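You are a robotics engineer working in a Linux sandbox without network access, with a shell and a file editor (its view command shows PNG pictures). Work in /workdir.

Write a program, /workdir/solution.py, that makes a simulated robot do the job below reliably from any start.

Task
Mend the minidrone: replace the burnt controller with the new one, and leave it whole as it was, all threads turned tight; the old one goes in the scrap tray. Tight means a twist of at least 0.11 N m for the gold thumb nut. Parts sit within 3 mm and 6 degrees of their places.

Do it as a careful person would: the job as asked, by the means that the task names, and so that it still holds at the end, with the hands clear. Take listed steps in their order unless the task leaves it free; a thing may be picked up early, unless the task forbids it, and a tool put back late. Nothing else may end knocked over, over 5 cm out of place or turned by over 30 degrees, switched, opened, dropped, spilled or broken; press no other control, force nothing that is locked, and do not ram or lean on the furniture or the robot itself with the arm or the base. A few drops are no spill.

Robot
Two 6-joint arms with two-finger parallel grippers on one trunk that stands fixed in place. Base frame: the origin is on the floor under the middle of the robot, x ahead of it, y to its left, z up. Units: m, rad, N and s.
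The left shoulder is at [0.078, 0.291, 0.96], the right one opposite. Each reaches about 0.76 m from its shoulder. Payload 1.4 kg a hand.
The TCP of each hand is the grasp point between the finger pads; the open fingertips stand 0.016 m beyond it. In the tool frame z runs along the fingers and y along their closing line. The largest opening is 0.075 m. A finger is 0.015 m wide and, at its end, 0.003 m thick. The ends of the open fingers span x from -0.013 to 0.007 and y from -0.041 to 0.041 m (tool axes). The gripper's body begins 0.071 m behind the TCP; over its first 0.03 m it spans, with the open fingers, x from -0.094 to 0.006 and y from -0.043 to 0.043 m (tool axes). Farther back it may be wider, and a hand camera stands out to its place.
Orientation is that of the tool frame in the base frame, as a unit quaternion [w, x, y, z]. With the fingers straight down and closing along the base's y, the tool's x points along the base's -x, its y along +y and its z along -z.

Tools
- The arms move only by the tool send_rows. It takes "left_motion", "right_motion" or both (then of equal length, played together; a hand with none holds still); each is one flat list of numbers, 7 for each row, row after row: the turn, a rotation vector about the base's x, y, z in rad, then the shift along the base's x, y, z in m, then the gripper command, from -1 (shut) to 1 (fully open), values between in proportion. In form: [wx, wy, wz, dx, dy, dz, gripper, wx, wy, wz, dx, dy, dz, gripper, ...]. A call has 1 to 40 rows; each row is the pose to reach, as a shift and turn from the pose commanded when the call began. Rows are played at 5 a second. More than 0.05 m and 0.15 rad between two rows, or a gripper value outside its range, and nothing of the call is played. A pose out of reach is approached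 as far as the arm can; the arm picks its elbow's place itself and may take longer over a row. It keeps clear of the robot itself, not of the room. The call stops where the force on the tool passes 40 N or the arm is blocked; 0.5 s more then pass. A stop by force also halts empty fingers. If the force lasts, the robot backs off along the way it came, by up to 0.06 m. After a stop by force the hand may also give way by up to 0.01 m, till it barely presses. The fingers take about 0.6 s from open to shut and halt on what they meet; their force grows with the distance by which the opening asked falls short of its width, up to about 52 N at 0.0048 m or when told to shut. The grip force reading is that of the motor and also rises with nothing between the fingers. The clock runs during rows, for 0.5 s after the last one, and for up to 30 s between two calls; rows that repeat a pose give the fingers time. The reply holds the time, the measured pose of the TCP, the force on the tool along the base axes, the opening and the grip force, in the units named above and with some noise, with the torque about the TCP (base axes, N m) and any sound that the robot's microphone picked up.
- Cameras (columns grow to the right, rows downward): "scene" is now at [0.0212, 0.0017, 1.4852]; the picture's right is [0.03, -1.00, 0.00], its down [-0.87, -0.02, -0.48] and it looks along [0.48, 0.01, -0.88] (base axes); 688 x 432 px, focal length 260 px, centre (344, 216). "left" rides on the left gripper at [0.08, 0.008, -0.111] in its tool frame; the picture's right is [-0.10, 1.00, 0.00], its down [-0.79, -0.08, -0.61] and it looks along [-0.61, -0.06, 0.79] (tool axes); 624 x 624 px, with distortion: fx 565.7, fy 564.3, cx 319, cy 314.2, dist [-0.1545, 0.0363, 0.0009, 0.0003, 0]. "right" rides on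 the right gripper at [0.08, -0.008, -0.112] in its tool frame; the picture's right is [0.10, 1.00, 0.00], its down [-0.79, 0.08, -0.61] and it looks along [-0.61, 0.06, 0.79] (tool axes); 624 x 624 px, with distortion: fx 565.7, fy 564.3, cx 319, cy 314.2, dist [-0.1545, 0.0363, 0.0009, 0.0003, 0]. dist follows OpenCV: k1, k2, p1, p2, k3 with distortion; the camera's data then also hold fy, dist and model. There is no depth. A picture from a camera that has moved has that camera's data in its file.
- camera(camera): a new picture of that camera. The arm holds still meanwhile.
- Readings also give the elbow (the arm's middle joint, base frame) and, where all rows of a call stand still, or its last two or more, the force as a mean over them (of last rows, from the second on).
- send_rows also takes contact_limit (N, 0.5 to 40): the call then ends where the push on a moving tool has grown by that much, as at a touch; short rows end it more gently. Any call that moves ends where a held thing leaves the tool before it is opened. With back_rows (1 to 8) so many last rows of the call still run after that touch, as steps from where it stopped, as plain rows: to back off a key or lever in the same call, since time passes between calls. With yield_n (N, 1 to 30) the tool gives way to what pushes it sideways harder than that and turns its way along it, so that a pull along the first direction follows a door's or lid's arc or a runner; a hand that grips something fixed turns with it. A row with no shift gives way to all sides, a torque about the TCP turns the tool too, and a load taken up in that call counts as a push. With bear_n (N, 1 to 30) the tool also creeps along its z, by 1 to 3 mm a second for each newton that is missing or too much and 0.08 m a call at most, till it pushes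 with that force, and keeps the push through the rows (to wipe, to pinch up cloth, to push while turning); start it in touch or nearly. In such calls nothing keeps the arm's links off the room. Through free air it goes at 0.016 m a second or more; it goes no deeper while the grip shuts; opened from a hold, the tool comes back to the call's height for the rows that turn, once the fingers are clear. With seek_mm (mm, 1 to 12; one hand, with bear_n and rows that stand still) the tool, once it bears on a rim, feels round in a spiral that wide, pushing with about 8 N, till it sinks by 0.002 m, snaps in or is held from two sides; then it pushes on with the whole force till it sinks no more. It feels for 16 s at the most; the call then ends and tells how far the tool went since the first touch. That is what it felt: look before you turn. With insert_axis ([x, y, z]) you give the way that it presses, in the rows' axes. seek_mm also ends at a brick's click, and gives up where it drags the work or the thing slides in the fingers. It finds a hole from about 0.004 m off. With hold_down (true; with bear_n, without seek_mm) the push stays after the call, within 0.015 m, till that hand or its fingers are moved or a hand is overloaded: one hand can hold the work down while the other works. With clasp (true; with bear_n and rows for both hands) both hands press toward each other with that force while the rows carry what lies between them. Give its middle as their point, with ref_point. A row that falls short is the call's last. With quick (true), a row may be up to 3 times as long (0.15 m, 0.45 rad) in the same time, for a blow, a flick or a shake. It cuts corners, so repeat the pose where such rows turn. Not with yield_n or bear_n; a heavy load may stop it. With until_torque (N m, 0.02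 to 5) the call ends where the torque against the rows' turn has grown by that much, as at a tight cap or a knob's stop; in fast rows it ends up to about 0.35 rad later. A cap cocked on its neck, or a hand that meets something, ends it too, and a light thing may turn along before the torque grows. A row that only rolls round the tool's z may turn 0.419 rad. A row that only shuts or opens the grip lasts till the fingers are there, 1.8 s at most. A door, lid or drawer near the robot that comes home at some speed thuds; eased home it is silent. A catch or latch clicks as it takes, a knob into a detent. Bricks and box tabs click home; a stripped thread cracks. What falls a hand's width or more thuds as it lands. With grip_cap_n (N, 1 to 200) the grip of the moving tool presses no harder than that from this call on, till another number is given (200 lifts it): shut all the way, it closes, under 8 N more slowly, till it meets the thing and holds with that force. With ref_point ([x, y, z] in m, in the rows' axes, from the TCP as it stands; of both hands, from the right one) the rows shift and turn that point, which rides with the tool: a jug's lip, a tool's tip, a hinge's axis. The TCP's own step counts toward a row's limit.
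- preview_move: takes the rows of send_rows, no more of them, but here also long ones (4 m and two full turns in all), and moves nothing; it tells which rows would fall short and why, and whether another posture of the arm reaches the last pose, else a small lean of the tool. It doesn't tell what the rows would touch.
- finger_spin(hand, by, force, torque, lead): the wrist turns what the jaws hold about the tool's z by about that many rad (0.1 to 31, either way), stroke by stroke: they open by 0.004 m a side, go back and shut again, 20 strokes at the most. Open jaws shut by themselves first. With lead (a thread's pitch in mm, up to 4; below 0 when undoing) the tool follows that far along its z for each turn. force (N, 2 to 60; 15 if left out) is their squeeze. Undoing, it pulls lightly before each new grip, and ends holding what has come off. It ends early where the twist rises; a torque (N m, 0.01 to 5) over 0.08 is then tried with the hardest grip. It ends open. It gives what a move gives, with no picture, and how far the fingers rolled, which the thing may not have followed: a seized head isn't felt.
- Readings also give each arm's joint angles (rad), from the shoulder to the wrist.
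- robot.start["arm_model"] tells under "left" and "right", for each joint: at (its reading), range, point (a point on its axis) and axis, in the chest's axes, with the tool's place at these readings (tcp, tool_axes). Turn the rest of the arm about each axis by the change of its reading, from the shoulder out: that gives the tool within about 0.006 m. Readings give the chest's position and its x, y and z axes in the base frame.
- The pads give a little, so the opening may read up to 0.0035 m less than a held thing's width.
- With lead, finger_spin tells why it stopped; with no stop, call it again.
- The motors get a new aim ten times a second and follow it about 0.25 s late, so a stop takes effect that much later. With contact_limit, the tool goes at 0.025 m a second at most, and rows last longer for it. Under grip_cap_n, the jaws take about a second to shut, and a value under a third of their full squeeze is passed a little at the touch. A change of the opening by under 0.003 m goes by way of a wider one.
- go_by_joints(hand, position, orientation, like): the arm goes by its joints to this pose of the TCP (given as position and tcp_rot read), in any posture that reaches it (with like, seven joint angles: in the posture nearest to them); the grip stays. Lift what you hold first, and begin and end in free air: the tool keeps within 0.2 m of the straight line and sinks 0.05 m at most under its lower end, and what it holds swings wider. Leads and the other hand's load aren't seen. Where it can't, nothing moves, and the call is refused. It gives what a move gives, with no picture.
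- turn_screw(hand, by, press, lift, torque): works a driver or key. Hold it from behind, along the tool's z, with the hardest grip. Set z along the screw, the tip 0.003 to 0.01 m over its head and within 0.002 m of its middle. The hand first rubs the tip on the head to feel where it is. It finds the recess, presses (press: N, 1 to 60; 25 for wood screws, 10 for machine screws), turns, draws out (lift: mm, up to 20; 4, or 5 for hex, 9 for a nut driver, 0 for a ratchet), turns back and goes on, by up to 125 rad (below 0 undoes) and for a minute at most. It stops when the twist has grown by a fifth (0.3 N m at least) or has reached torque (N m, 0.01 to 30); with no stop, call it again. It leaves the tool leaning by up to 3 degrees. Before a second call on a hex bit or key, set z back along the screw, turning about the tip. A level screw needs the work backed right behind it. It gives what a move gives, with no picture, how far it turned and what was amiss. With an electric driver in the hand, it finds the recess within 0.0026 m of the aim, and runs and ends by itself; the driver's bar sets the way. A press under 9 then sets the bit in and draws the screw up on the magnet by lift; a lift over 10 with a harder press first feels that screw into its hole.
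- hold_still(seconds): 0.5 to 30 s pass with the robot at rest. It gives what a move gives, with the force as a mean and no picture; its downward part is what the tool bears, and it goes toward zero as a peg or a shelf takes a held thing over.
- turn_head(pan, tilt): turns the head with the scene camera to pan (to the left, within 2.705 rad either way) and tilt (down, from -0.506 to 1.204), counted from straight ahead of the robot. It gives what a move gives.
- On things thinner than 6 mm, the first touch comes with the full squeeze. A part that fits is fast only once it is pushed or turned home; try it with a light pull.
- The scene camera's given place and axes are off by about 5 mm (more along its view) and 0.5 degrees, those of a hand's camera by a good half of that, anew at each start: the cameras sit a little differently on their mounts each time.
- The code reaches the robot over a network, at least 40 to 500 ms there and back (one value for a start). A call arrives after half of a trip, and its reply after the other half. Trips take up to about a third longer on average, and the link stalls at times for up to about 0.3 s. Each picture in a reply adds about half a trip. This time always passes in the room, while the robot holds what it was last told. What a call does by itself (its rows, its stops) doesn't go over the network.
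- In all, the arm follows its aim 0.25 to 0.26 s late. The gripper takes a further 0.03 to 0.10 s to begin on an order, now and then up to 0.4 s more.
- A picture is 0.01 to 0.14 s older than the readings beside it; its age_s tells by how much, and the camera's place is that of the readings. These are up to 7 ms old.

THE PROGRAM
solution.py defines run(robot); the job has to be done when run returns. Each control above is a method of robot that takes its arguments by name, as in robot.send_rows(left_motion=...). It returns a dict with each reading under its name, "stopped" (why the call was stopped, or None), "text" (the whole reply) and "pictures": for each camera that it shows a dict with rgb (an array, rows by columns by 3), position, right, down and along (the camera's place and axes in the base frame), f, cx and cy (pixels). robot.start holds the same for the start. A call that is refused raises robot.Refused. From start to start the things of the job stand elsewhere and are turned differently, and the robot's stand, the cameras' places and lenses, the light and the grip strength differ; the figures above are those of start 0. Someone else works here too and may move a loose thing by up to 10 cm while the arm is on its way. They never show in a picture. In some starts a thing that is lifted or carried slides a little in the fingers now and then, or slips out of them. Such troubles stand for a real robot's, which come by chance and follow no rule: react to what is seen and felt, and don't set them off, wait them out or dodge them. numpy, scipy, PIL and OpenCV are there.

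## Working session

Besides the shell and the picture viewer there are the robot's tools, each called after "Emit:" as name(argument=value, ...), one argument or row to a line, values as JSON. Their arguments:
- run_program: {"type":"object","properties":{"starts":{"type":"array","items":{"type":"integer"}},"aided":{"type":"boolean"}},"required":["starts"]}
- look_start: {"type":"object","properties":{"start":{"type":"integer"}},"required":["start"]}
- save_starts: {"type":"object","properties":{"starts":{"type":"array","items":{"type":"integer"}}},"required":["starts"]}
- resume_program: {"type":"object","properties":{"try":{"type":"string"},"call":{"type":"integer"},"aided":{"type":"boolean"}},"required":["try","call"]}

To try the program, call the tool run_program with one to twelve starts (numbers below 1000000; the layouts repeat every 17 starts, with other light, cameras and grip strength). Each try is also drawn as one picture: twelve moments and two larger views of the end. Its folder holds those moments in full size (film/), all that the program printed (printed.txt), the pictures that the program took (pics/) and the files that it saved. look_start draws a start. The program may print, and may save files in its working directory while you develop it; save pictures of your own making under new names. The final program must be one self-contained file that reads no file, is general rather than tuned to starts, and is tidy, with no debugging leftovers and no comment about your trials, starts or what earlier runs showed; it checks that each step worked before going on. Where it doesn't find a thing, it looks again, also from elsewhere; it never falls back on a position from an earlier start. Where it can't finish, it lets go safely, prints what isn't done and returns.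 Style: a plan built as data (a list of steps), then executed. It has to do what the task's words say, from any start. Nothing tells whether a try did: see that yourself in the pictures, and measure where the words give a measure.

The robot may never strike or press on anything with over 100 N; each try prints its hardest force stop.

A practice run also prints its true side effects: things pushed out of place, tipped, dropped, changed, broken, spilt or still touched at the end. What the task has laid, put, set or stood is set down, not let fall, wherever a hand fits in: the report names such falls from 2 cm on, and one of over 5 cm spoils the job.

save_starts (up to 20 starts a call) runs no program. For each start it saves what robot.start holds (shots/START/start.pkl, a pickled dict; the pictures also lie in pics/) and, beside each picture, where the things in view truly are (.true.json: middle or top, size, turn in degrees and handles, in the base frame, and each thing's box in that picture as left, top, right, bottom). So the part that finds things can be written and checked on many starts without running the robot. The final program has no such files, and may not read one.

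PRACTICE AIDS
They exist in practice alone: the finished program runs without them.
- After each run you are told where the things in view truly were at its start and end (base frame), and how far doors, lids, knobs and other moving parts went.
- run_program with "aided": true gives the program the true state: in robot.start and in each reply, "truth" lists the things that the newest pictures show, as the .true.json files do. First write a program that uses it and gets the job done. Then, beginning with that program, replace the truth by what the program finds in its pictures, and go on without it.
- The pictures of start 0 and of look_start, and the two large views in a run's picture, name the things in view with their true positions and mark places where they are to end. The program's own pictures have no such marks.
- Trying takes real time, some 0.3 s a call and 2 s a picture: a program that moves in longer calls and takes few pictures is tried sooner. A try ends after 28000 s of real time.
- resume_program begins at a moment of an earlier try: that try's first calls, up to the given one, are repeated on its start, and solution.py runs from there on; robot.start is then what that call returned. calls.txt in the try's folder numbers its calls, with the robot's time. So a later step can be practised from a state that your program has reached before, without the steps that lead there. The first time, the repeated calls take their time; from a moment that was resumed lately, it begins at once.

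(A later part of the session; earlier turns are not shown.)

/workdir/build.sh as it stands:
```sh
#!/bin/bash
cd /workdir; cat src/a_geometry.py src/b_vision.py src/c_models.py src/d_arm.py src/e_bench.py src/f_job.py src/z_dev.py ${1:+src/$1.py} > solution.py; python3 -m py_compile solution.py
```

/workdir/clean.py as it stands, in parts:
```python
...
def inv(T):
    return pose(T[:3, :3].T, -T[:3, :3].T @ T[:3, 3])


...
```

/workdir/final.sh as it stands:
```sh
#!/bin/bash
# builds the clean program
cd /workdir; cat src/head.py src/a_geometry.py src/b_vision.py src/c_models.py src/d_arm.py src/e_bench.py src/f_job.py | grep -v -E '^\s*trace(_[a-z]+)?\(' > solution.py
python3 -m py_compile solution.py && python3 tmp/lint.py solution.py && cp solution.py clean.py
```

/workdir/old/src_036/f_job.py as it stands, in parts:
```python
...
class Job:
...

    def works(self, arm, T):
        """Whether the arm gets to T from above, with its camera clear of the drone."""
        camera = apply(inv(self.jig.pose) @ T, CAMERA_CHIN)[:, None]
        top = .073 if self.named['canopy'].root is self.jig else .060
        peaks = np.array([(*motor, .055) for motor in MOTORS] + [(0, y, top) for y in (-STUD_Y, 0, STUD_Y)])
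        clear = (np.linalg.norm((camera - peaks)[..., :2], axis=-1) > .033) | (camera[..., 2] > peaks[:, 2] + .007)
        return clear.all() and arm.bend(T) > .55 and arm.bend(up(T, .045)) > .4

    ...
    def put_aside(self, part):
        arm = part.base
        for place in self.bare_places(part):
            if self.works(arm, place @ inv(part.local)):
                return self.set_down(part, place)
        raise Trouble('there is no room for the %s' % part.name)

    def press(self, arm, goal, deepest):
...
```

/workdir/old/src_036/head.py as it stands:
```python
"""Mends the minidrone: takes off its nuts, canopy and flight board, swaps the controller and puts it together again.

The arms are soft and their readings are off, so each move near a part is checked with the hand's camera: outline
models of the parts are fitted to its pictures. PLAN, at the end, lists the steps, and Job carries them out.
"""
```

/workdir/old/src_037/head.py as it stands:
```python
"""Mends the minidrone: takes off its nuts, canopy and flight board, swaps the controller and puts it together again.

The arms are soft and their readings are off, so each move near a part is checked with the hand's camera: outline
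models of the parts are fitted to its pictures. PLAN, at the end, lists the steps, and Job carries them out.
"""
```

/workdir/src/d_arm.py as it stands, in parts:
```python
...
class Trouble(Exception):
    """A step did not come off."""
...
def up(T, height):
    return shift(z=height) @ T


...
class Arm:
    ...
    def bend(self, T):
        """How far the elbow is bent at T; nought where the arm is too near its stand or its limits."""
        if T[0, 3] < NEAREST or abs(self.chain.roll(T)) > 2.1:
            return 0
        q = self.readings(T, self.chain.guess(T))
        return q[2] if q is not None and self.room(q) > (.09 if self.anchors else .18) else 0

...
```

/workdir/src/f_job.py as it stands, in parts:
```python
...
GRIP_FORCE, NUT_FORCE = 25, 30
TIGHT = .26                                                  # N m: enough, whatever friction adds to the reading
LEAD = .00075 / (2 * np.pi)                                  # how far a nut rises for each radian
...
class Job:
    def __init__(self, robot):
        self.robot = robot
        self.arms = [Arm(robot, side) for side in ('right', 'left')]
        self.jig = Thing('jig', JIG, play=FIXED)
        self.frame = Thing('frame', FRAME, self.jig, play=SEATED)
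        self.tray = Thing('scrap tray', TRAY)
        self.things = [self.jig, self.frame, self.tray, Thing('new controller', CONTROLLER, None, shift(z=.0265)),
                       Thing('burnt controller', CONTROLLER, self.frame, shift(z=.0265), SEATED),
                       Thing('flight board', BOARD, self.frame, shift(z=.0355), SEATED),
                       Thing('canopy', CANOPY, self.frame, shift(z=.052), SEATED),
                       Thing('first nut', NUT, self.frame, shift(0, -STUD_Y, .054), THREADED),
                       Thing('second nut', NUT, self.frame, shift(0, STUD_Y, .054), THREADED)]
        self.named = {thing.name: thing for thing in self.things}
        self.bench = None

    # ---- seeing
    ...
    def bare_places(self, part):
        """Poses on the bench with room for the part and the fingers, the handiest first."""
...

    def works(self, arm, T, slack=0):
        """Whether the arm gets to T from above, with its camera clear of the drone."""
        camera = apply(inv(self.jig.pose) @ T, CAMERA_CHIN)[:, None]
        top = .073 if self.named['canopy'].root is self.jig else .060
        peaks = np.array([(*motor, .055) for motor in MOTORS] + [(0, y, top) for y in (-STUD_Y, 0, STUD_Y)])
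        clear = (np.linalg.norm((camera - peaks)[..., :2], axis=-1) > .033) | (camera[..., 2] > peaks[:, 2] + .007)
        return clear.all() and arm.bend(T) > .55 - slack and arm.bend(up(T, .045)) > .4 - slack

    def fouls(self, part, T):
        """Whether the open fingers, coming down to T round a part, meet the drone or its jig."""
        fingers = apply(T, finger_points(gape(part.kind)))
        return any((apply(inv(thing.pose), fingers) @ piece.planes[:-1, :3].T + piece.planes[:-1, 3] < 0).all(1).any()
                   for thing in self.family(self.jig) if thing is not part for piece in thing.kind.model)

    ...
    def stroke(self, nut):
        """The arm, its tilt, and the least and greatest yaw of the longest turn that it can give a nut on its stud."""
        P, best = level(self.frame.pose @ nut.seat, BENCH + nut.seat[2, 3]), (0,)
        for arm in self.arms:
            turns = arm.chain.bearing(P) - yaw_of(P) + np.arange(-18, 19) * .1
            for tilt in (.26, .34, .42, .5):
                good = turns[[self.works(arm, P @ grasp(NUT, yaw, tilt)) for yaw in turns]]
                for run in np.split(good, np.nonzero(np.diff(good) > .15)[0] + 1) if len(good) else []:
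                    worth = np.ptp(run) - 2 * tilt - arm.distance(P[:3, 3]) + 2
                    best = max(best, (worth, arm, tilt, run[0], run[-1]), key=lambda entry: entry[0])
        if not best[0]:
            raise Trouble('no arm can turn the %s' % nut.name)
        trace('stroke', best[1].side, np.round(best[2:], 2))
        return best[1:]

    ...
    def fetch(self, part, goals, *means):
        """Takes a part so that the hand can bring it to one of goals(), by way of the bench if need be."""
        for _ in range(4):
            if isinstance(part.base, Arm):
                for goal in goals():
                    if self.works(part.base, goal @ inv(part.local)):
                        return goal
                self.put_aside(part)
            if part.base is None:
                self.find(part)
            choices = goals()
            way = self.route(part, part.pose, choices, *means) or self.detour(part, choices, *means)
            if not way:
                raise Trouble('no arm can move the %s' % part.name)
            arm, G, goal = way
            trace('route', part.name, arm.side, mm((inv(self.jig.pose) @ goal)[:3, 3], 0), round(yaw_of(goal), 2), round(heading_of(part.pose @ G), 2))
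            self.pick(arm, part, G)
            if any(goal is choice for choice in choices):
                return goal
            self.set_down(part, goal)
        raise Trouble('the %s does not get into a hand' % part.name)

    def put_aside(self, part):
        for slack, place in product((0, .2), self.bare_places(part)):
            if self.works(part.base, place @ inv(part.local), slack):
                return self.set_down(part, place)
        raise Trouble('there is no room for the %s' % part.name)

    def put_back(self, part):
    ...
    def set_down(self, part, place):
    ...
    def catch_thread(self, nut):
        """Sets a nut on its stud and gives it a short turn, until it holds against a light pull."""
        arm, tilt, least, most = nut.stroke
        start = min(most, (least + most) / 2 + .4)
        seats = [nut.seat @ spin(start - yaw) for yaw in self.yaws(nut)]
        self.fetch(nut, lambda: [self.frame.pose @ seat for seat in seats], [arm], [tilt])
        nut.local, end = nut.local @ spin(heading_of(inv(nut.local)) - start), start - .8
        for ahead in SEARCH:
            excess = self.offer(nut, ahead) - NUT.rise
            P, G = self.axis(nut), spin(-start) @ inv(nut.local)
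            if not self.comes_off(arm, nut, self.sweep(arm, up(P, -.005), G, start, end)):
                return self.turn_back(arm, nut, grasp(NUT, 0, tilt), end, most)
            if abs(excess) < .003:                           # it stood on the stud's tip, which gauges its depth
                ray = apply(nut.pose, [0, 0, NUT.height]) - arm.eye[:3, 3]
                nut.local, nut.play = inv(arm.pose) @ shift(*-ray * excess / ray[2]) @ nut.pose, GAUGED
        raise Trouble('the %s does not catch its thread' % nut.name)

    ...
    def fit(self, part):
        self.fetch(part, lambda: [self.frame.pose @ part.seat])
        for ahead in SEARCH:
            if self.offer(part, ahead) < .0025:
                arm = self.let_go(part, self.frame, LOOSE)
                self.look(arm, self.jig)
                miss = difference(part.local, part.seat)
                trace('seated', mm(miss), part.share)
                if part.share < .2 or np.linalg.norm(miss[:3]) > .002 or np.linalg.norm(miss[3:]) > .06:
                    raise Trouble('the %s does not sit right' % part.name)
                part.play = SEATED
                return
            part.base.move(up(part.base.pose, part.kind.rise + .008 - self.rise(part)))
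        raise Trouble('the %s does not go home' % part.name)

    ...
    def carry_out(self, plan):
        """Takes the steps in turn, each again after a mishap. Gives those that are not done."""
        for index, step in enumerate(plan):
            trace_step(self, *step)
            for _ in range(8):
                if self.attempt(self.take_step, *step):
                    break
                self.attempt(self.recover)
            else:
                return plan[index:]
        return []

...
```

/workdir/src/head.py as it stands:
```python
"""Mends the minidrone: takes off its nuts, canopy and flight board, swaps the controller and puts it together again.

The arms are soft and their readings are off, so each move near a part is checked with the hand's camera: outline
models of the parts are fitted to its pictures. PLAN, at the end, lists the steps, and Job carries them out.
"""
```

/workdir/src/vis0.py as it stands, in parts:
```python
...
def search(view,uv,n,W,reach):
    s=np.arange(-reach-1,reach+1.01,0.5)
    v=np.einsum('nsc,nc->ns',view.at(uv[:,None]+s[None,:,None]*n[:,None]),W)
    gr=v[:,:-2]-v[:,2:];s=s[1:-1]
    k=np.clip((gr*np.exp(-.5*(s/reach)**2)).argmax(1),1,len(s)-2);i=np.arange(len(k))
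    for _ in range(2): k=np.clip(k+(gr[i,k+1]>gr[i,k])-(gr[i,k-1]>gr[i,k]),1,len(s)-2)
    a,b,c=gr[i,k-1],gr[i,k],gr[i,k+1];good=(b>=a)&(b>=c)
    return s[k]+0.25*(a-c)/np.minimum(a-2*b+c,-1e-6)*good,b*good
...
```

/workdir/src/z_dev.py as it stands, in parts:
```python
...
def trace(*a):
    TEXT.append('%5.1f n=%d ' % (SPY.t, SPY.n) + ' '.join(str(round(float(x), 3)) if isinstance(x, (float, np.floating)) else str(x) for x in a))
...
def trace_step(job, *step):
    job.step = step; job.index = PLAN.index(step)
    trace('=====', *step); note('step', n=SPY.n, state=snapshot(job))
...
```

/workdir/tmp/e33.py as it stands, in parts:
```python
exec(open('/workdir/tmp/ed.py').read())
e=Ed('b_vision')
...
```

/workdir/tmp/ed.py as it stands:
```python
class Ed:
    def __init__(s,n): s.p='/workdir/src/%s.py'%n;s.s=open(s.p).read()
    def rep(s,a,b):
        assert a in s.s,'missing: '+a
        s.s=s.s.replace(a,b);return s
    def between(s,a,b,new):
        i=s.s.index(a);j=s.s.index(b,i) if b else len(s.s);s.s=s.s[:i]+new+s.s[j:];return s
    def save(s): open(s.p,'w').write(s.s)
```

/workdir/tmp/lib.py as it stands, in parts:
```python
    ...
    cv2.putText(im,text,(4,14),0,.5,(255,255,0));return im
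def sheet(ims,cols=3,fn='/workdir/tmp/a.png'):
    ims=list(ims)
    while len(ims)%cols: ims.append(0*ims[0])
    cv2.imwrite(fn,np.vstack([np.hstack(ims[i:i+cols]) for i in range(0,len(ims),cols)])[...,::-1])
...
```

View /workdir/runs/037_start101/film.png

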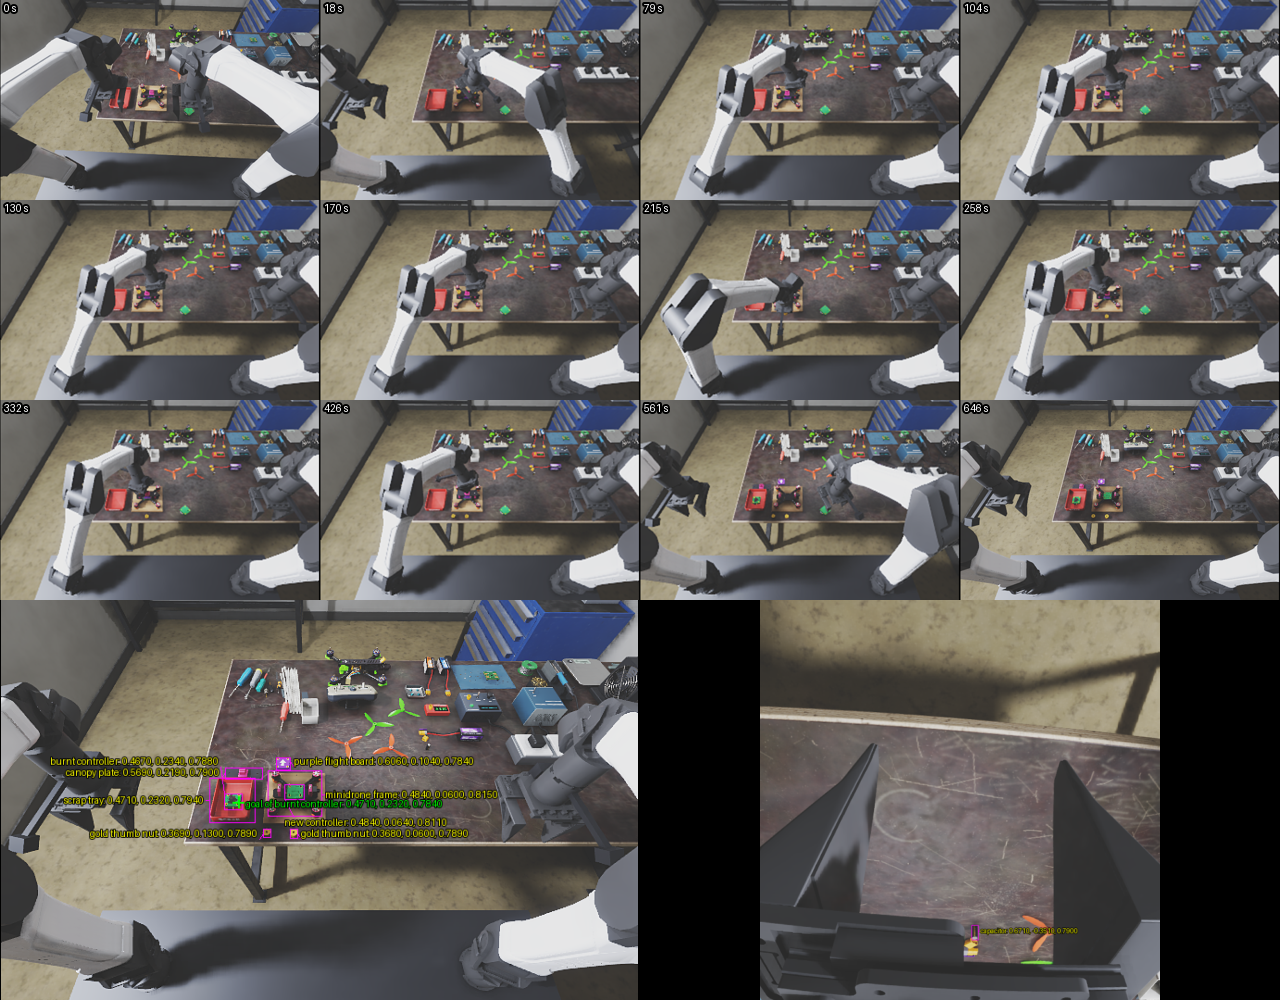

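```bash
cd /workdir && ./build.sh && ls -la solution.py
```

```text
-rw-r--r-- 1 agent agent 88220 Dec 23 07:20 solution.py
```

Emit:
run_program(
  starts=[101,100,106],
  aided=true,
)

```text
start 101: the program ran to its end; ended at 1144 s after 520 calls; force stops 0; side effects: none; picture: runs/038_start101/film.png
truly, at the start (base frame, m): new controller middle [0.407, -0.141, 0.784], turned -49.0 degrees; purple flight board middle [0.484, 0.06, 0.82], turned -90.0 degrees; canopy plate middle [0.484, 0.06, 0.842], turned -90.0 degrees; gold thumb nut middle [0.484, 0.102, 0.844], turned -90.0 degrees; gold thumb nut middle [0.484, 0.018, 0.844], turned -90.0 degrees; burnt controller middle [0.484, 0.064, 0.811], turned -90.0 degrees; scrap tray top [0.471, 0.232, 0.784], turned 90.0 degrees; scrap tray middle [0.471, 0.232, 0.794], turned -90.0 degrees; minidrone frame middle [0.484, 0.06, 0.815], turned -90.0 degrees
truly, at the end (base frame, m): new controller middle [0.484, 0.064, 0.811], turned -90.0 degrees; purple flight board middle [0.484, 0.06, 0.82], turned -90.0 degrees; canopy plate middle [0.484, 0.061, 0.842], turned -91.0 degrees; gold thumb nut middle [0.484, 0.102, 0.844], turned -11.0 degrees; gold thumb nut middle [0.484, 0.018, 0.844], turned -6.0 degrees; burnt controller middle [0.466, 0.234, 0.788], turned 0.0 degrees; scrap tray top [0.471, 0.232, 0.784], turned 90.0 degrees; scrap tray middle [0.471, 0.232, 0.794], turned -90.0 degrees; minidrone frame middle [0.484, 0.06, 0.815], turned -90.0 degrees; capacitor middle [0.671, -0.351, 0.79], turned -170.0 degrees
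truly, parts that move: arm switch turns from -16 (shut) to 16 (open) degrees: -16 at the start, -16 to -16 on the way, -16 at the end; beeper switch turns from -16 (shut) to 16 (open) degrees: -16 at the start, -16 to -16 on the way, -16 at the end; transmitter model wheel turns from 0 (shut) to 360 (open) degrees: -0 at the start, -0 to -0 on the way, -0 at the end
Trouble: the fingers have not got the flight board.
1144.0 n=520 MENDED []

start 100: the program ran to its end; ended at 995 s after 500 calls; force stops 0; side effects: none; picture: runs/038_start100/film.png
truly, at the start (base frame, m): new controller middle [0.486, -0.058, 0.784], turned -153.0 degrees; purple flight board middle [0.434, 0.11, 0.82], turned -90.0 degrees; canopy plate middle [0.434, 0.11, 0.842], turned -90.0 degrees; gold thumb nut middle [0.434, 0.152, 0.844], turned -90.0 degrees; gold thumb nut middle [0.434, 0.068, 0.844], turned -90.0 degrees; burnt controller middle [0.434, 0.114, 0.811], turned -90.0 degrees; scrap tray top [0.421, 0.282, 0.784], turned 90.0 degrees; capacitor middle [0.621, -0.301, 0.79], turned -170.0 degrees; scrap tray middle [0.421, 0.282, 0.794], turned -90.0 degrees; orange right-turning propeller middle [0.611, -0.192, 0.783], turned -134.0 degrees; spare battery connector middle [0.663, -0.303, 0.784], turned 131.0 degrees; minidrone frame middle [0.434, 0.11, 0.815], turned -90.0 degrees; battery lead middle [0.676, -0.361, 0.79]; battery lead middle [0.683, -0.361, 0.79]; purple battery plug middle [0.689, -0.301, 0.784], turned 96.0 degrees; purple flight battery middle [0.67, -0.445, 0.795], turned -92.0 degrees
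truly, at the end (base frame, m): new controller middle [0.434, 0.115, 0.811], turned -90.0 degrees; purple flight board middle [0.434, 0.111, 0.82], turned -90.0 degrees; canopy plate middle [0.434, 0.11, 0.842], turned -90.0 degrees; gold thumb nut middle [0.434, 0.152, 0.844], turned -19.0 degrees; gold thumb nut middle [0.434, 0.068, 0.844], turned -130.0 degrees; burnt controller middle [0.417, 0.285, 0.788], turned 0.0 degrees; scrap tray top [0.421, 0.282, 0.784], turned 90.0 degrees; scrap tray middle [0.421, 0.282, 0.794], turned -90.0 degrees; minidrone frame middle [0.434, 0.11, 0.815], turned -90.0 degrees; capacitor middle [0.621, -0.301, 0.79], turned -170.0 degrees; purple flight battery middle [0.67, -0.445, 0.795], turned -92.0 degrees; battery lead middle [0.676, -0.361, 0.79]; spare battery connector middle [0.663, -0.303, 0.784], turned 131.0 degrees; battery lead middle [0.683, -0.361, 0.79]; orange right-turning propeller middle [0.611, -0.192, 0.783], turned -134.0 degrees
truly, parts that move: beeper switch turns from -16 (shut) to 16 (open) degrees: -16 at the start, -16 to -16 on the way, -16 at the end
Trouble: the arm stopped: stopped in row 10 (left hand): the held thing left the tool; the commanded pose is now the measured one.
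994.5 n=500 MENDED []

start 106: the program ran to its end; ended at 1227 s after 599 calls; force stops 0; side effects: none; picture: runs/038_start106/film.png
truly, at the start (base frame, m): new controller middle [0.502, -0.144, 0.784], turned -99.0 degrees; purple flight board middle [0.534, 0.11, 0.82], turned -90.0 degrees; canopy plate middle [0.534, 0.11, 0.842], turned -90.0 degrees; gold thumb nut middle [0.534, 0.152, 0.844], turned -90.0 degrees; gold thumb nut middle [0.534, 0.068, 0.844], turned -90.0 degrees; burnt controller middle [0.534, 0.114, 0.811], turned -90.0 degrees; minidrone frame middle [0.534, 0.11, 0.815], turned -90.0 degrees; scrap tray middle [0.521, 0.282, 0.794], turned -90.0 degrees
truly, at the end (base frame, m): new controller middle [0.534, 0.114, 0.811], turned -91.0 degrees; purple flight board middle [0.534, 0.11, 0.82], turned -91.0 degrees; canopy plate middle [0.534, 0.111, 0.842], turned -91.0 degrees; gold thumb nut middle [0.534, 0.152, 0.844], turned -145.0 degrees; gold thumb nut middle [0.534, 0.068, 0.844], turned -111.0 degrees; burnt controller middle [0.52, 0.282, 0.788], turned 0.0 degrees; scrap tray top [0.521, 0.282, 0.784], turned 90.0 degrees; scrap tray middle [0.521, 0.282, 0.794], turned -90.0 degrees; minidrone frame middle [0.534, 0.11, 0.815], turned -91.0 degrees
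truly, parts that move: beeper switch turns from -16 (shut) to 16 (open) degrees: -16 at the start, -16 to -16 on the way, -16 at the end; transmitter model wheel turns from 0 (shut) to 360 (open) degrees: -0 at the start, -0 to -0 on the way, -0 at the end
1226.7 n=599 MENDED []
```

```bash
cd /workdir && for r in 101 100 106; do echo "--- $r"; grep -E "route|set down|TROUBLE|truth|offered|seated|=====.*fit" runs/038_start$r/trace.txt | cut -c1-190; done
```

```text
--- 101
205.3 n=72 set down first nut [-112.  -72.] -1.56 room 16.0
348.7 n=130 set down second nut [-104.    8.] -1.56 room 12.0
367.4 n=142 route canopy left [ 88. 144.   0.] 0.01 -1.56
421.4 n=157 set down canopy [ 88. 144.] 0.01 room 8.0
441.0 n=169 route flight board left [  32. -120.    0.] 0.79 -1.56
488.5 n=182 TROUBLE the fingers have not got the flight board close:1276 < pick:1288 < fetch:1310 < set_aside:1523 < take_step:1639
488.5 n=182    truth [('purple', [0.0, -1.0, 40.0], -90.0, 0)]
492.9 n=184 route flight board left [128.  48.   0.] 0.79 -1.56
540.7 n=197 set down flight board [128.  48.] 0.79 room 16.0
566.2 n=214 route burnt controller left [-14. 175.   4.] 1.59 -1.56
601.1 n=236 ===== fit new controller
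609.8 n=239 route new controller left [ 0. -0. 26.] 0.01 -0.85
666.1 n=272 offered [ 0.7 -0.5  0.1]
669.8 n=275 seated [ 0.7 -0.3  0.2  4.6 -1.9  0.7] 0.889
669.8 n=275 ===== fit flight board
673.8 n=277 route flight board left [ 0. -0. 35.] 0.01 -0.76
720.3 n=308 offered [ 0.3 -0.6  0.1]
724.0 n=311 seated [ 0.3 -0.6  0.   0.4 -0.4 -8. ] 0.873
724.0 n=311 ===== fit canopy
728.7 n=313 route canopy left [ 0. -0. 52.] 0.01 -1.57
769.1 n=339 offered [ 0.5  0.2 -0.1]
772.8 n=342 seated [ 0.4  0.3 -0.  -5.2  1.6  1.2] 0.9
777.5 n=344 route first nut left [  0. -42.  54.] -0.95 0.02
813.5 n=367 offered [ 0.1 -0.2  4.6]
962.2 n=433    truth [('gold t', [-107.0, 8.0, 9.0], 20.0, 0), ('gold t', [0.0, -42.0, 64.0], -9.0, 0)]
968.8 n=436 route second nut left [ 0. 42. 54.] -0.81 -0.0
1007.0 n=461 offered [-1.5  0.1  6.1]
1136.8 n=518    truth [('gold t', [0.0, 42.0, 64.0], -11.0, 0), ('gold t', [0.0, -42.0, 64.0], -6.0, 0)]
--- 100
144.9 n=53 set down first nut [-104. -184.] 0.0 room 28.0
283.0 n=110 set down second nut [104.  16.] -1.57 room 12.0
301.5 n=122 route canopy left [ 72. 160.   0.] -3.14 -1.57
319.1 n=133 set down canopy [ 72. 160.] -3.14 room 24.0
342.3 n=148 route flight board left [-120. -120.    0.] 0.0 -1.57
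368.3 n=165 TROUBLE the arm stopped: stopped in row 10 (left hand): the held thing left the tool; the commanded pose is now the measured one play:618 < move:644 < pick:1290 < fetch:1310 < se
368.3 n=165    truth [('purple', [-1.0, 0.0, 40.0], -91.0, 0)]
393.1 n=173 route flight board left [-120. -120.    0.] 0.0 -1.61
421.2 n=188 set down flight board [-120. -120.] 0.0 room 22.0
445.4 n=203 route burnt controller left [  13. -174.    4.] 1.58 -1.57
484.4 n=227 ===== fit new controller
493.2 n=230 route new controller right [ 1. -0. 26.] 0.0 0.47
530.8 n=255 offered [-0.1 -0.4  0.3]
535.0 n=258 seated [0.  0.5 0.3 1.6 0.2 1.2] 0.807
535.0 n=258 ===== fit flight board
545.3 n=261 route flight board left [ 1.  0. 35.] 0.0 -1.58
615.0 n=308 offered [-0.3 -0.6  0. ]
618.8 n=311 seated [ 0.3  0.7  0.   1.7 -1.7 -2.6] 0.91
618.8 n=311 ===== fit canopy
622.5 n=313 route canopy left [ 1.  0. 52.] -3.14 -1.57
661.4 n=338 offered [-0.5  0.3  0.1]
665.1 n=341 seated [-0.5  0.2  0.1  2.1 -6.3  0.5] 0.81
669.8 n=343 route first nut left [  0. -42.  54.] 0.0 0.05
701.6 n=364 offered [-1.3  0.1  3.6]
814.1 n=410    truth [('gold t', [0.0, 42.0, 64.0], -19.0, 0), ('gold t', [-107.0, -17.0, 9.0], -92.0, 0)]
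820.1 n=413 route second nut left [ 0. 42. 54.] -0.19 -0.07
854.8 n=436 offered [ 1.1 -0.4  5.8]
987.1 n=498    truth [('gold t', [0.0, 42.0, 64.0], -19.0, 0), ('gold t', [0.0, -42.0, 64.0], -130.0, 0)]
--- 106
193.4 n=77 set down first nut [-112.   56.] -1.57 room 16.0
363.3 n=150 set down second nut [-112.  120.] -1.57 room 16.0
382.2 n=162 route canopy left [ -64. -120.    0.] 1.57 -1.57
407.8 n=177 set down canopy [ -64. -120.] 1.57 room 16.0
432.2 n=192 route flight board left [104. 120.   0.] 1.57 -1.56
469.0 n=205 set down flight board [104. 120.] 1.57 room 16.0
490.5 n=217 route burnt controller left [-10. 174.   4.] 1.58 -1.57
537.8 n=247 ===== fit new controller
547.1 n=250 route new controller right [ -80. -200.    0.] 0.0 1.42
569.1 n=262 set down new controller [ -80. -200.] 0.0 room 28.0
591.3 n=277 route new controller left [ 1. -0. 26.] 0.0 -1.57
634.8 n=300 offered [ 0.7 -0.6  5.2]
662.1 n=317 offered [ 0.6 -0.6  0.1]
666.1 n=320 seated [ 0.7 -0.6  0.1  3.  -2.7  0.2] 0.855
666.1 n=320 ===== fit flight board
671.2 n=322 route flight board left [ 0. -1. 35.] 0.0 0.02
718.2 n=350 offered [ 0.5 -0.3  0.1]
722.1 n=353 seated [ 0.5 -0.2  0.   2.5 -1.   0.4] 0.836
722.1 n=353 ===== fit canopy
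727.3 n=355 route canopy left [-0. -0. 52.] 0.0 0.01
769.8 n=381 offered [-0.2 -0.1 -0.1]
773.8 n=384 seated [-0.3 -0.3  0.  -5.7  2.7  3.5] 0.951
778.6 n=386 route first nut left [ -0. -42.  54.] -1.6 -0.05
830.8 n=417 offered [-1.9  0.2  5.9]
1016.9 n=499    truth [('gold t', [-115.0, 122.0, 9.0], -111.0, 0), ('gold t', [0.0, -42.0, 64.0], -111.0, 0)]
1023.3 n=502 route second nut left [ 0. 42. 54.] -0.72 -0.06
1060.7 n=526 offered [1.1 0.1 3.9]
1219.4 n=597    truth [('gold t', [0.0, 42.0, 64.0], -145.0, 0), ('gold t', [0.0, -42.0, 64.0], -111.0, 0)]
```

```bash
cd /workdir && python3 tmp/tq.py 038 && for r in runs/038_*; do echo $r $(grep -E "twist|tight" $r/trace.txt | awk '{printf "%s ",($3=="tight")?"|":$4}'); done
```

```text
runs/038_start100 0.11 0.11 0.09 0.13 0.12 0.13 0.12 0.15 0.2 0.21 0.28 | 0.01 -0.02 -0.02 0.0 -0.01 -0.02 0.0 0.02 -0.02 -0.05 -0.01 -0.03 -0.04 0.02 0.05 0.03 0.02 0.04 -0.02 0.03 0.01 0.04 0.11 0.21 0.28 |
runs/038_start101 0.01 0.02 0.02 0.04 0.04 0.03 0.03 0.03 0.06 0.09 0.09 0.12 0.01 0.19 0.24 0.29 | 0.05 -0.01 0.03 0.02 0.05 0.06 0.01 0.05 0.03 0.06 0.15 0.18 0.13 0.02 0.31 |
runs/038_start106 0.05 0.04 0.07 0.03 0.06 0.05 0.03 0.05 0.05 0.05 0.06 0.17 0.22 0.26 0.08 0.09 0.14 0.22 0.3 | 0.01 0.04 0.08 0.03 0.04 0.01 0.04 0.0 0.01 0.02 0.03 0.06 0.03 0.04 0.06 0.06 0.16 0.26 0.33 |
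```

```bash
cd /workdir && python3 - <<'E'
exec(open('tmp/ed.py').read())
e=Ed('f_job')
e.rep("TIGHT = .26 ","TIGHT = .28 ")
e.rep('''    def works(self, arm, T, slack=0):''','''    def works(self, arm, T):''')
e.rep('''arm.bend(T) > .55 - slack and arm.bend(up(T, .045)) > .4 - slack''','''arm.bend(T) > .55 - self.stretch and arm.bend(up(T, .045)) > .4 - self.stretch''')
e.rep('''        self.bench = None
''','''        self.bench, self.stretch = None, 0
''')
e.rep('''            if not way:
                raise Trouble('no arm can move the %s' % part.name)
''','''            if not way:
                self.out_of_reach('no arm can move the %s' % part.name)
''')
e.rep('''        for slack, place in product((0, .2), self.bare_places(part)):
            if self.works(part.base, place @ inv(part.local), slack):
                return self.set_down(part, place)
        raise Trouble('there is no room for the %s' % part.name)
''','''        for place in self.bare_places(part):
            if self.works(part.base, place @ inv(part.local)):
                return self.set_down(part, place)
        self.out_of_reach('there is no room for the %s' % part.name)
''')
e.rep('''    def fouls(self, part, T):''','''    def out_of_reach(self, complaint):
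        """Ends this attempt at a step, and lets the next one straighten the elbows further."""
        self.stretch = min(self.stretch + .1, .3)
        raise Trouble(complaint)

    def fouls(self, part, T):''')
e.rep('''            trace_step(self, *step)
''','''            trace_step(self, *step)
            self.stretch = 0
''')
e.rep('''            raise Trouble('no arm can turn the %s' % nut.name)''','''            self.out_of_reach('no arm can turn the %s' % nut.name)''')
e.save()
E
cat runs/037_start100/printed.txt; ls runs/037_start100/pics/*.png | wc -l; cat runs/037_start100/pics/$(ls runs/037_start100/pics | grep json | sed -n 100p); cat tmp/v3.py
```

```text
Trouble: the new controller does not go home.
Trouble: the canopy is not where it was.
Trouble: the canopy does not sit right.
The minidrone is mended.
222
{"position": [0.4424, -0.009, 0.9328], "right": [-0.9948, -0.084, -0.0581], "down": [-0.0917, 0.4827, 0.871], "along": [-0.0451, 0.8718, -0.4879], "f": 565.7, "cx": 319.0, "cy": 314.2, "fy": 564.3, "dist": [-0.1545, 0.0363, 0.0009, 0.0003, 0], "model": "radial", "age_s": 0.027}"""v3.py RUN:n[r] ... crops around the fingertips; r = raw"""
exec(open('/workdir/tmp/lib.py').read())
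ims=[];C={}
for a in sys.argv[1:]:
    run,n=a.split(':');raw=n.endswith('r');n=int(n.rstrip('r'))
    if run not in C: C[run]=looks(run)
    o=C[run][n];im=crop(o) if raw or 'poses' not in o else over(o)
    im=np.ascontiguousarray(im[:468]);cv2.putText(im,a,(4,460),0,.6,(255,255,0),2);ims.append(im)
sheet(ims,2 if len(ims)<5 else 3)
```

```bash
cd /workdir && cat > tmp/cont.py <<'E'
"""contact sheet of a run's pictures: cont.py RUN first count [step] [size]"""
import sys,glob,cv2,numpy as np
fs=sorted(glob.glob('/workdir/runs/%s/pics/*.png'%sys.argv[1]),key=lambda f:int(f.split('/')[-1].split('_')[0]))
a,n=int(sys.argv[2]),int(sys.argv[3]);step=int(sys.argv[4]) if len(sys.argv)>4 else 1;S=int(sys.argv[5]) if len(sys.argv)>5 else 260
ims=[]
for i in range(a,min(len(fs),a+n*step),step):
    im=cv2.resize(cv2.imread(fs[i])[:500],(S,int(S*.8)),interpolation=cv2.INTER_AREA);cv2.putText(im,'%d %s'%(i,fs[i].split('/')[-1][:-4]),(3,14),0,.5,(0,255,255));ims.append(im)
c=1560//S
while len(ims)%c: ims.append(0*ims[0])
cv2.imwrite('/workdir/tmp/a.png',np.vstack([np.hstack(ims[i:i+c]) for i in range(0,len(ims),c)]))
E
python3 tmp/cont.py 037_start100 76 42 2
```

```text
(no output)
```

View /workdir/tmp/a.png

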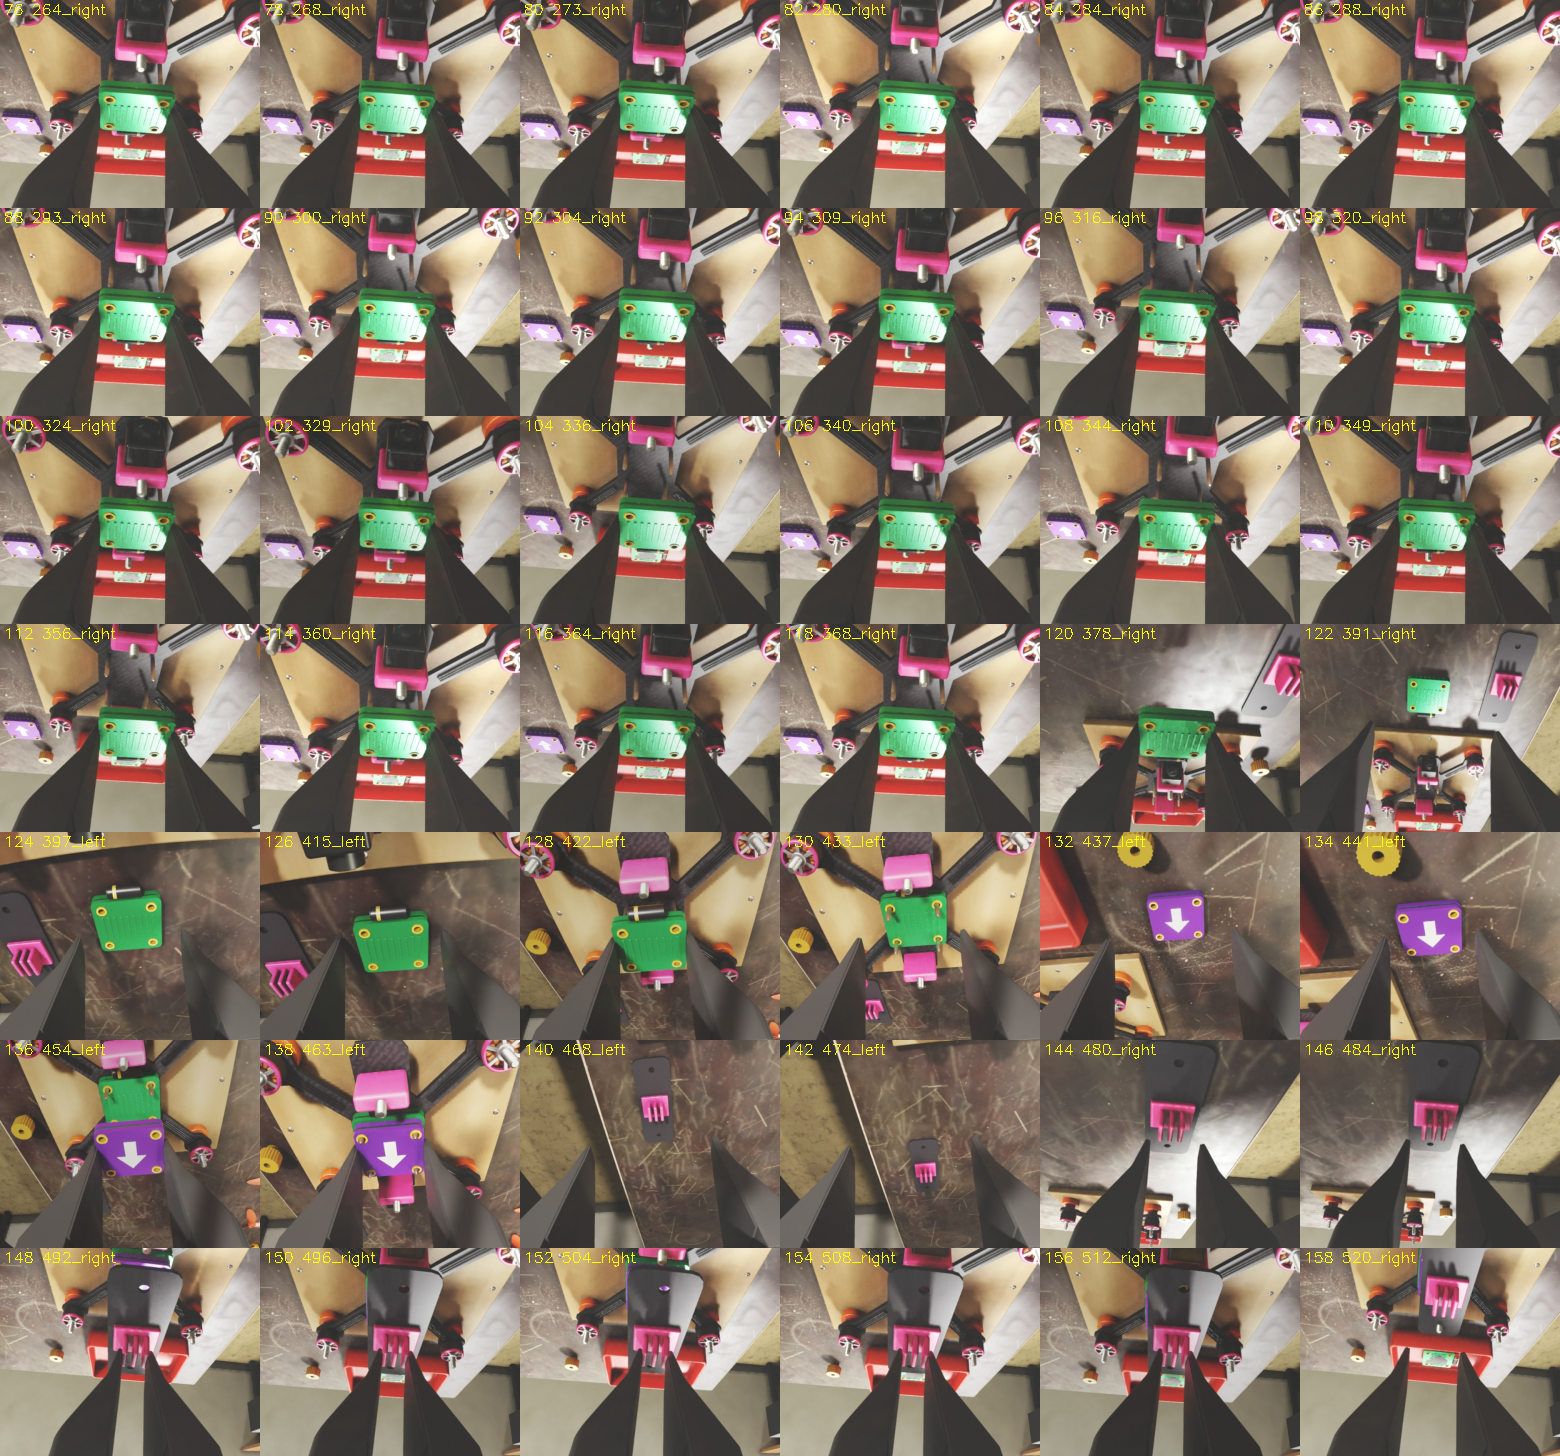

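```bash
cd /workdir && python3 - <<'E'
import glob,re
for f in sorted(glob.glob('/workdir/runs/03[2-8]_*/trace.txt')):
    out=[];cur=None
    for l in open(f):
        m=re.search(r'===== (fit|screw_on) (.*)',l)
        if m: cur=[m[2][:3],'',0];out.append(cur)
        m=re.search(r'route .* (left|right) ',l)
        if m and cur: cur[1]=m[1][0]
        if ' offered ' in l and cur: cur[2]+=1
    print(f.split('/')[-2],' '.join('%s:%s%d'%tuple(c) for c in out))
E
grep -n camera runs/037_start100/calls.txt | sed -n 72,90p; python3 - <<'E'
import glob
fs=sorted(glob.glob('/workdir/runs/037_start100/pics/*.png'),key=lambda f:int(f.split('/')[-1].split('_')[0]))
print([f.split('/')[-1] for f in fs[:6]],[f.split('/')[-1] for f in fs[72:90]],[f.split('/')[-1] for f in fs[146:166]])
E
grep camera runs/037_start100/calls.txt | sed -n 146,166p | tr '\n' ';'
```

```text
032_start18 new:r1 fli:r1 can:r1 fir:l1 sec:r1
032_start21 new:l1 fli:l1 can:l2 fir:l1 sec:l1
032_start34 new:l1 fli:l1 can:l1 fir:l1 sec:l1
032_start38 new:l1 fli:l1 can:l2 fir:l1
033_start38 fir:l2 sec:0
034_start34 new:l1 fli:l0
035_start34 fli:r4 can:l0
036_start40 new:r1 fli:r1 can:r1 fir:r1 sec:r1
036_start41 new:l1 fli:r1 can:l1 fir:r1 sec:l1
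036_start42 new:l1 fli:l1 can:l1 fir:l2 sec:l2
036_start43 new:r1 fli:r1 can:r2 fir:r1 sec:l1
036_start44 new:r1 fli:r1 can:r1 fir:r1 sec:r1
036_start45 new:l1 fli:l1 can:l1 fir:l1 sec:r1
036_start46 new:r1 fli:l2 can:r3 fir:l1 sec:l1
036_start47 new:l1 fli:r1 can:r3 fir:r1 sec:r1
036_start48 
036_start49 new:r1 fli:l1 can:l1 fir:l1 sec:l1
036_start50 new:l1 fli:l1 can:l2 fir:l2 sec:l1
036_start55 new:l1 fli:l1 can:l2 fir:l1 sec:l1
038_start100 new:r1 fli:l1 can:l1 fir:l1 sec:l1
038_start101 new:l1 fli:l1 can:l1 fir:l1 sec:l1
038_start106 new:l2 fli:l1 can:l1 fir:l1 sec:l1
221:221 462.3 s camera
225:225 470.8 s camera
227:227 474.4 s camera
229:229 478.1 s camera
231:231 481.7 s camera
233:233 485.3 s camera
235:235 489.1 s camera
239:239 493.0 s camera
242:242 497.8 s camera
244:244 501.5 s camera
246:246 505.1 s camera
248:248 508.8 s camera
250:250 512.5 s camera
252:252 516.1 s camera
254:254 519.9 s camera
258:258 523.7 s camera
261:261 528.7 s camera
263:263 532.6 s camera
265:265 536.2 s camera
['000_scene.png', '000_left.png', '000_right.png', '005_scene.png', '008_right.png', '011_right.png'] ['251_right.png', '253_right.png', '258_right.png', '262_right.png', '264_right.png', '266_right.png', '268_right.png', '270_right.png', '273_right.png', '277_right.png', '280_right.png', '282_right.png', '284_right.png', '286_right.png', '288_right.png', '291_right.png', '293_right.png', '297_right.png'] ['484_right.png', '488_right.png', '492_right.png', '494_right.png', '496_right.png', '500_right.png', '504_right.png', '506_right.png', '508_right.png', '510_right.png', '512_right.png', '517_right.png', '520_right.png', '525_left.png', '527_left.png', '532_left.png', '535_left.png', '537_left.png', '539_left.png', '543_left.png']
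445 827.9 s camera;447 831.7 s camera;449 835.4 s camera;453 839.2 s camera;456 843.7 s camera;458 847.5 s camera;460 851.0 s camera;462 854.7 s camera;464 858.4 s camera;469 863.5 s camera;472 867.9 s camera;477 881.3 s camera;479 885.2 s camera;483 889.4 s camera;486 893.4 s camera;488 896.3 s camera;490 900.0 s camera;494 904.1 s camera;497 908.7 s camera;499 912.4 s camera;501 916.1 s camera;
```

```bash
cd /workdir && python3 - <<'E'
exec(open('tmp/ed.py').read())
e=Ed('f_job')
e.rep('''        raise Trouble('the %s does not go home' % part.name)''','''        self.put_aside(part)
        raise Trouble('the %s does not go home' % part.name)''')
e.rep('''        raise Trouble('the %s does not catch its thread' % nut.name)''','''        self.put_aside(nut)
        raise Trouble('the %s does not catch its thread' % nut.name)''')
e.save()
import glob,re
for f in sorted(glob.glob('/workdir/runs/0*/trace.txt')):
    L=open(f).read().split('\n');step=''
    for i,l in enumerate(L):
        if '=====' in l: step=l.split('=====')[1]
        if 'TROUBLE' in l and ('left the tool' in l or 'slipped' in l or 'have not got' in l):
            print(f.split('/')[-2],l.split()[1],step,'|',' '.join(re.findall(r'(\w+):\d+',l)[:4]),'|',L[i+1].split('truth')[-1][:130])
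E
```

```text
028_start8 n=15  unscrew first nut | play wind unscrew |  [('gold t', [0.0, 41.0, 64.0], -90.0, 0), ('gold t', [0.0, -43.0, 64.0], -87.0, 0)]
028_start8 n=36  unscrew first nut | play wind unscrew |  [('gold t', [0.0, 41.0, 64.0], -90.0, 0), ('gold t', [0.0, -43.0, 65.0], -174.0, 0)]
028_start8 n=83  unscrew first nut | play comes_off unscrew |  [('gold t', [-1.0, 42.0, 64.0], -90.0, 0), ('gold t', [-1.0, -42.0, 69.0], -149.0, 0)]
028_start8 n=144  unscrew second nut | play wind unscrew |  [('gold t', [-1.0, 42.0, 65.0], 153.0, 0), ('gold t', [-102.0, -111.0, 9.0], -24.0, 0)]
028_start8 n=245  set_aside flight board | close pick fetch set_aside |  [('purple', [-1.0, 0.0, 40.0], -90.0, 0)]
028_start8 n=263  set_aside flight board | close pick fetch set_aside |  [('purple', [-1.0, 0.0, 40.0], -90.0, 0)]
028_start8 n=283  set_aside flight board | close pick fetch set_aside |  [('purple', [-1.0, 1.0, 40.0], -90.0, 0)]
029_start7 n=163  set_aside flight board | play move set_down set_aside |  [('purple', [-93.0, -119.0, 4.0], -90.0, 0)]
031_start21 n=154  unscrew second nut | play comes_off unscrew |  [('gold t', [-31.0, 35.0, 69.0], 28.0, 0), ('gold t', [-109.0, -21.0, 9.0], -97.0, 0)]
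031_start26 n=222  fit new controller | play travel go offer |  [('new co', [89.0, -151.0, 4.0], -93.0, 0), ('burnt ', [-12.0, 174.0, 8.0], 0.0, 0)]
032_start18 n=102  unscrew second nut | play comes_off unscrew |  [('gold t', [97.0, 168.0, 9.0], 112.0, 0), ('gold t', [0.0, -43.0, 69.0], -114.0, 0)]
032_start18 n=121  unscrew second nut | play comes_off unscrew |  [('gold t', [97.0, 168.0, 9.0], 112.0, 0), ('gold t', [0.0, -41.0, 69.0], -109.0, 0)]
032_start18 n=201  unscrew second nut | play comes_off unscrew |  [('gold t', [97.0, 168.0, 9.0], 112.0, 0), ('gold t', [0.0, -43.0, 69.0], -120.0, 0)]
035_start34 n=390  fit flight board | check_hold look offer fit |  [('purple', [-12.0, 6.0, 49.0], -91.0, 28)]
036_start41 n=112  unscrew second nut | play comes_off unscrew take_step |  [('gold t', [-1.0, 42.0, 69.0], -50.0, 0), ('gold t', [97.0, -146.0, 9.0], -24.0, 0)]
036_start43 n=123  unscrew second nut | play comes_off unscrew take_step |  [('gold t', [-1.0, 42.0, 69.0], -103.0, 0), ('gold t', [75.0, -227.0, 9.0], -114.0, 0)]
036_start45 n=62  unscrew first nut | play comes_off unscrew take_step |  [('gold t', [-1.0, 43.0, 69.0], -132.0, 0), ('gold t', [-1.0, -41.0, 64.0], -90.0, 0)]
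036_start45 n=140  set_aside second nut | play travel go set_down |  [('gold t', [-106.0, 22.0, 9.0], 158.0, 0), ('gold t', [35.0, -112.0, 9.0], -28.0, 0)]
036_start47 n=159  set_aside flight board | play move set_down set_aside |  [('purple', [45.0, -130.0, 4.0], -90.0, 0)]
038_start100 n=165  set_aside flight board | play move pick fetch |  [('purple', [-1.0, 0.0, 40.0], -91.0, 0)]
038_start101 n=182  set_aside flight board | close pick fetch set_aside |  [('purple', [0.0, -1.0, 40.0], -90.0, 0)]
```

```bash
cd /workdir && ./final.sh && ./build.sh
```

```text
1675 lines; longest 120 ; over 120: []
```

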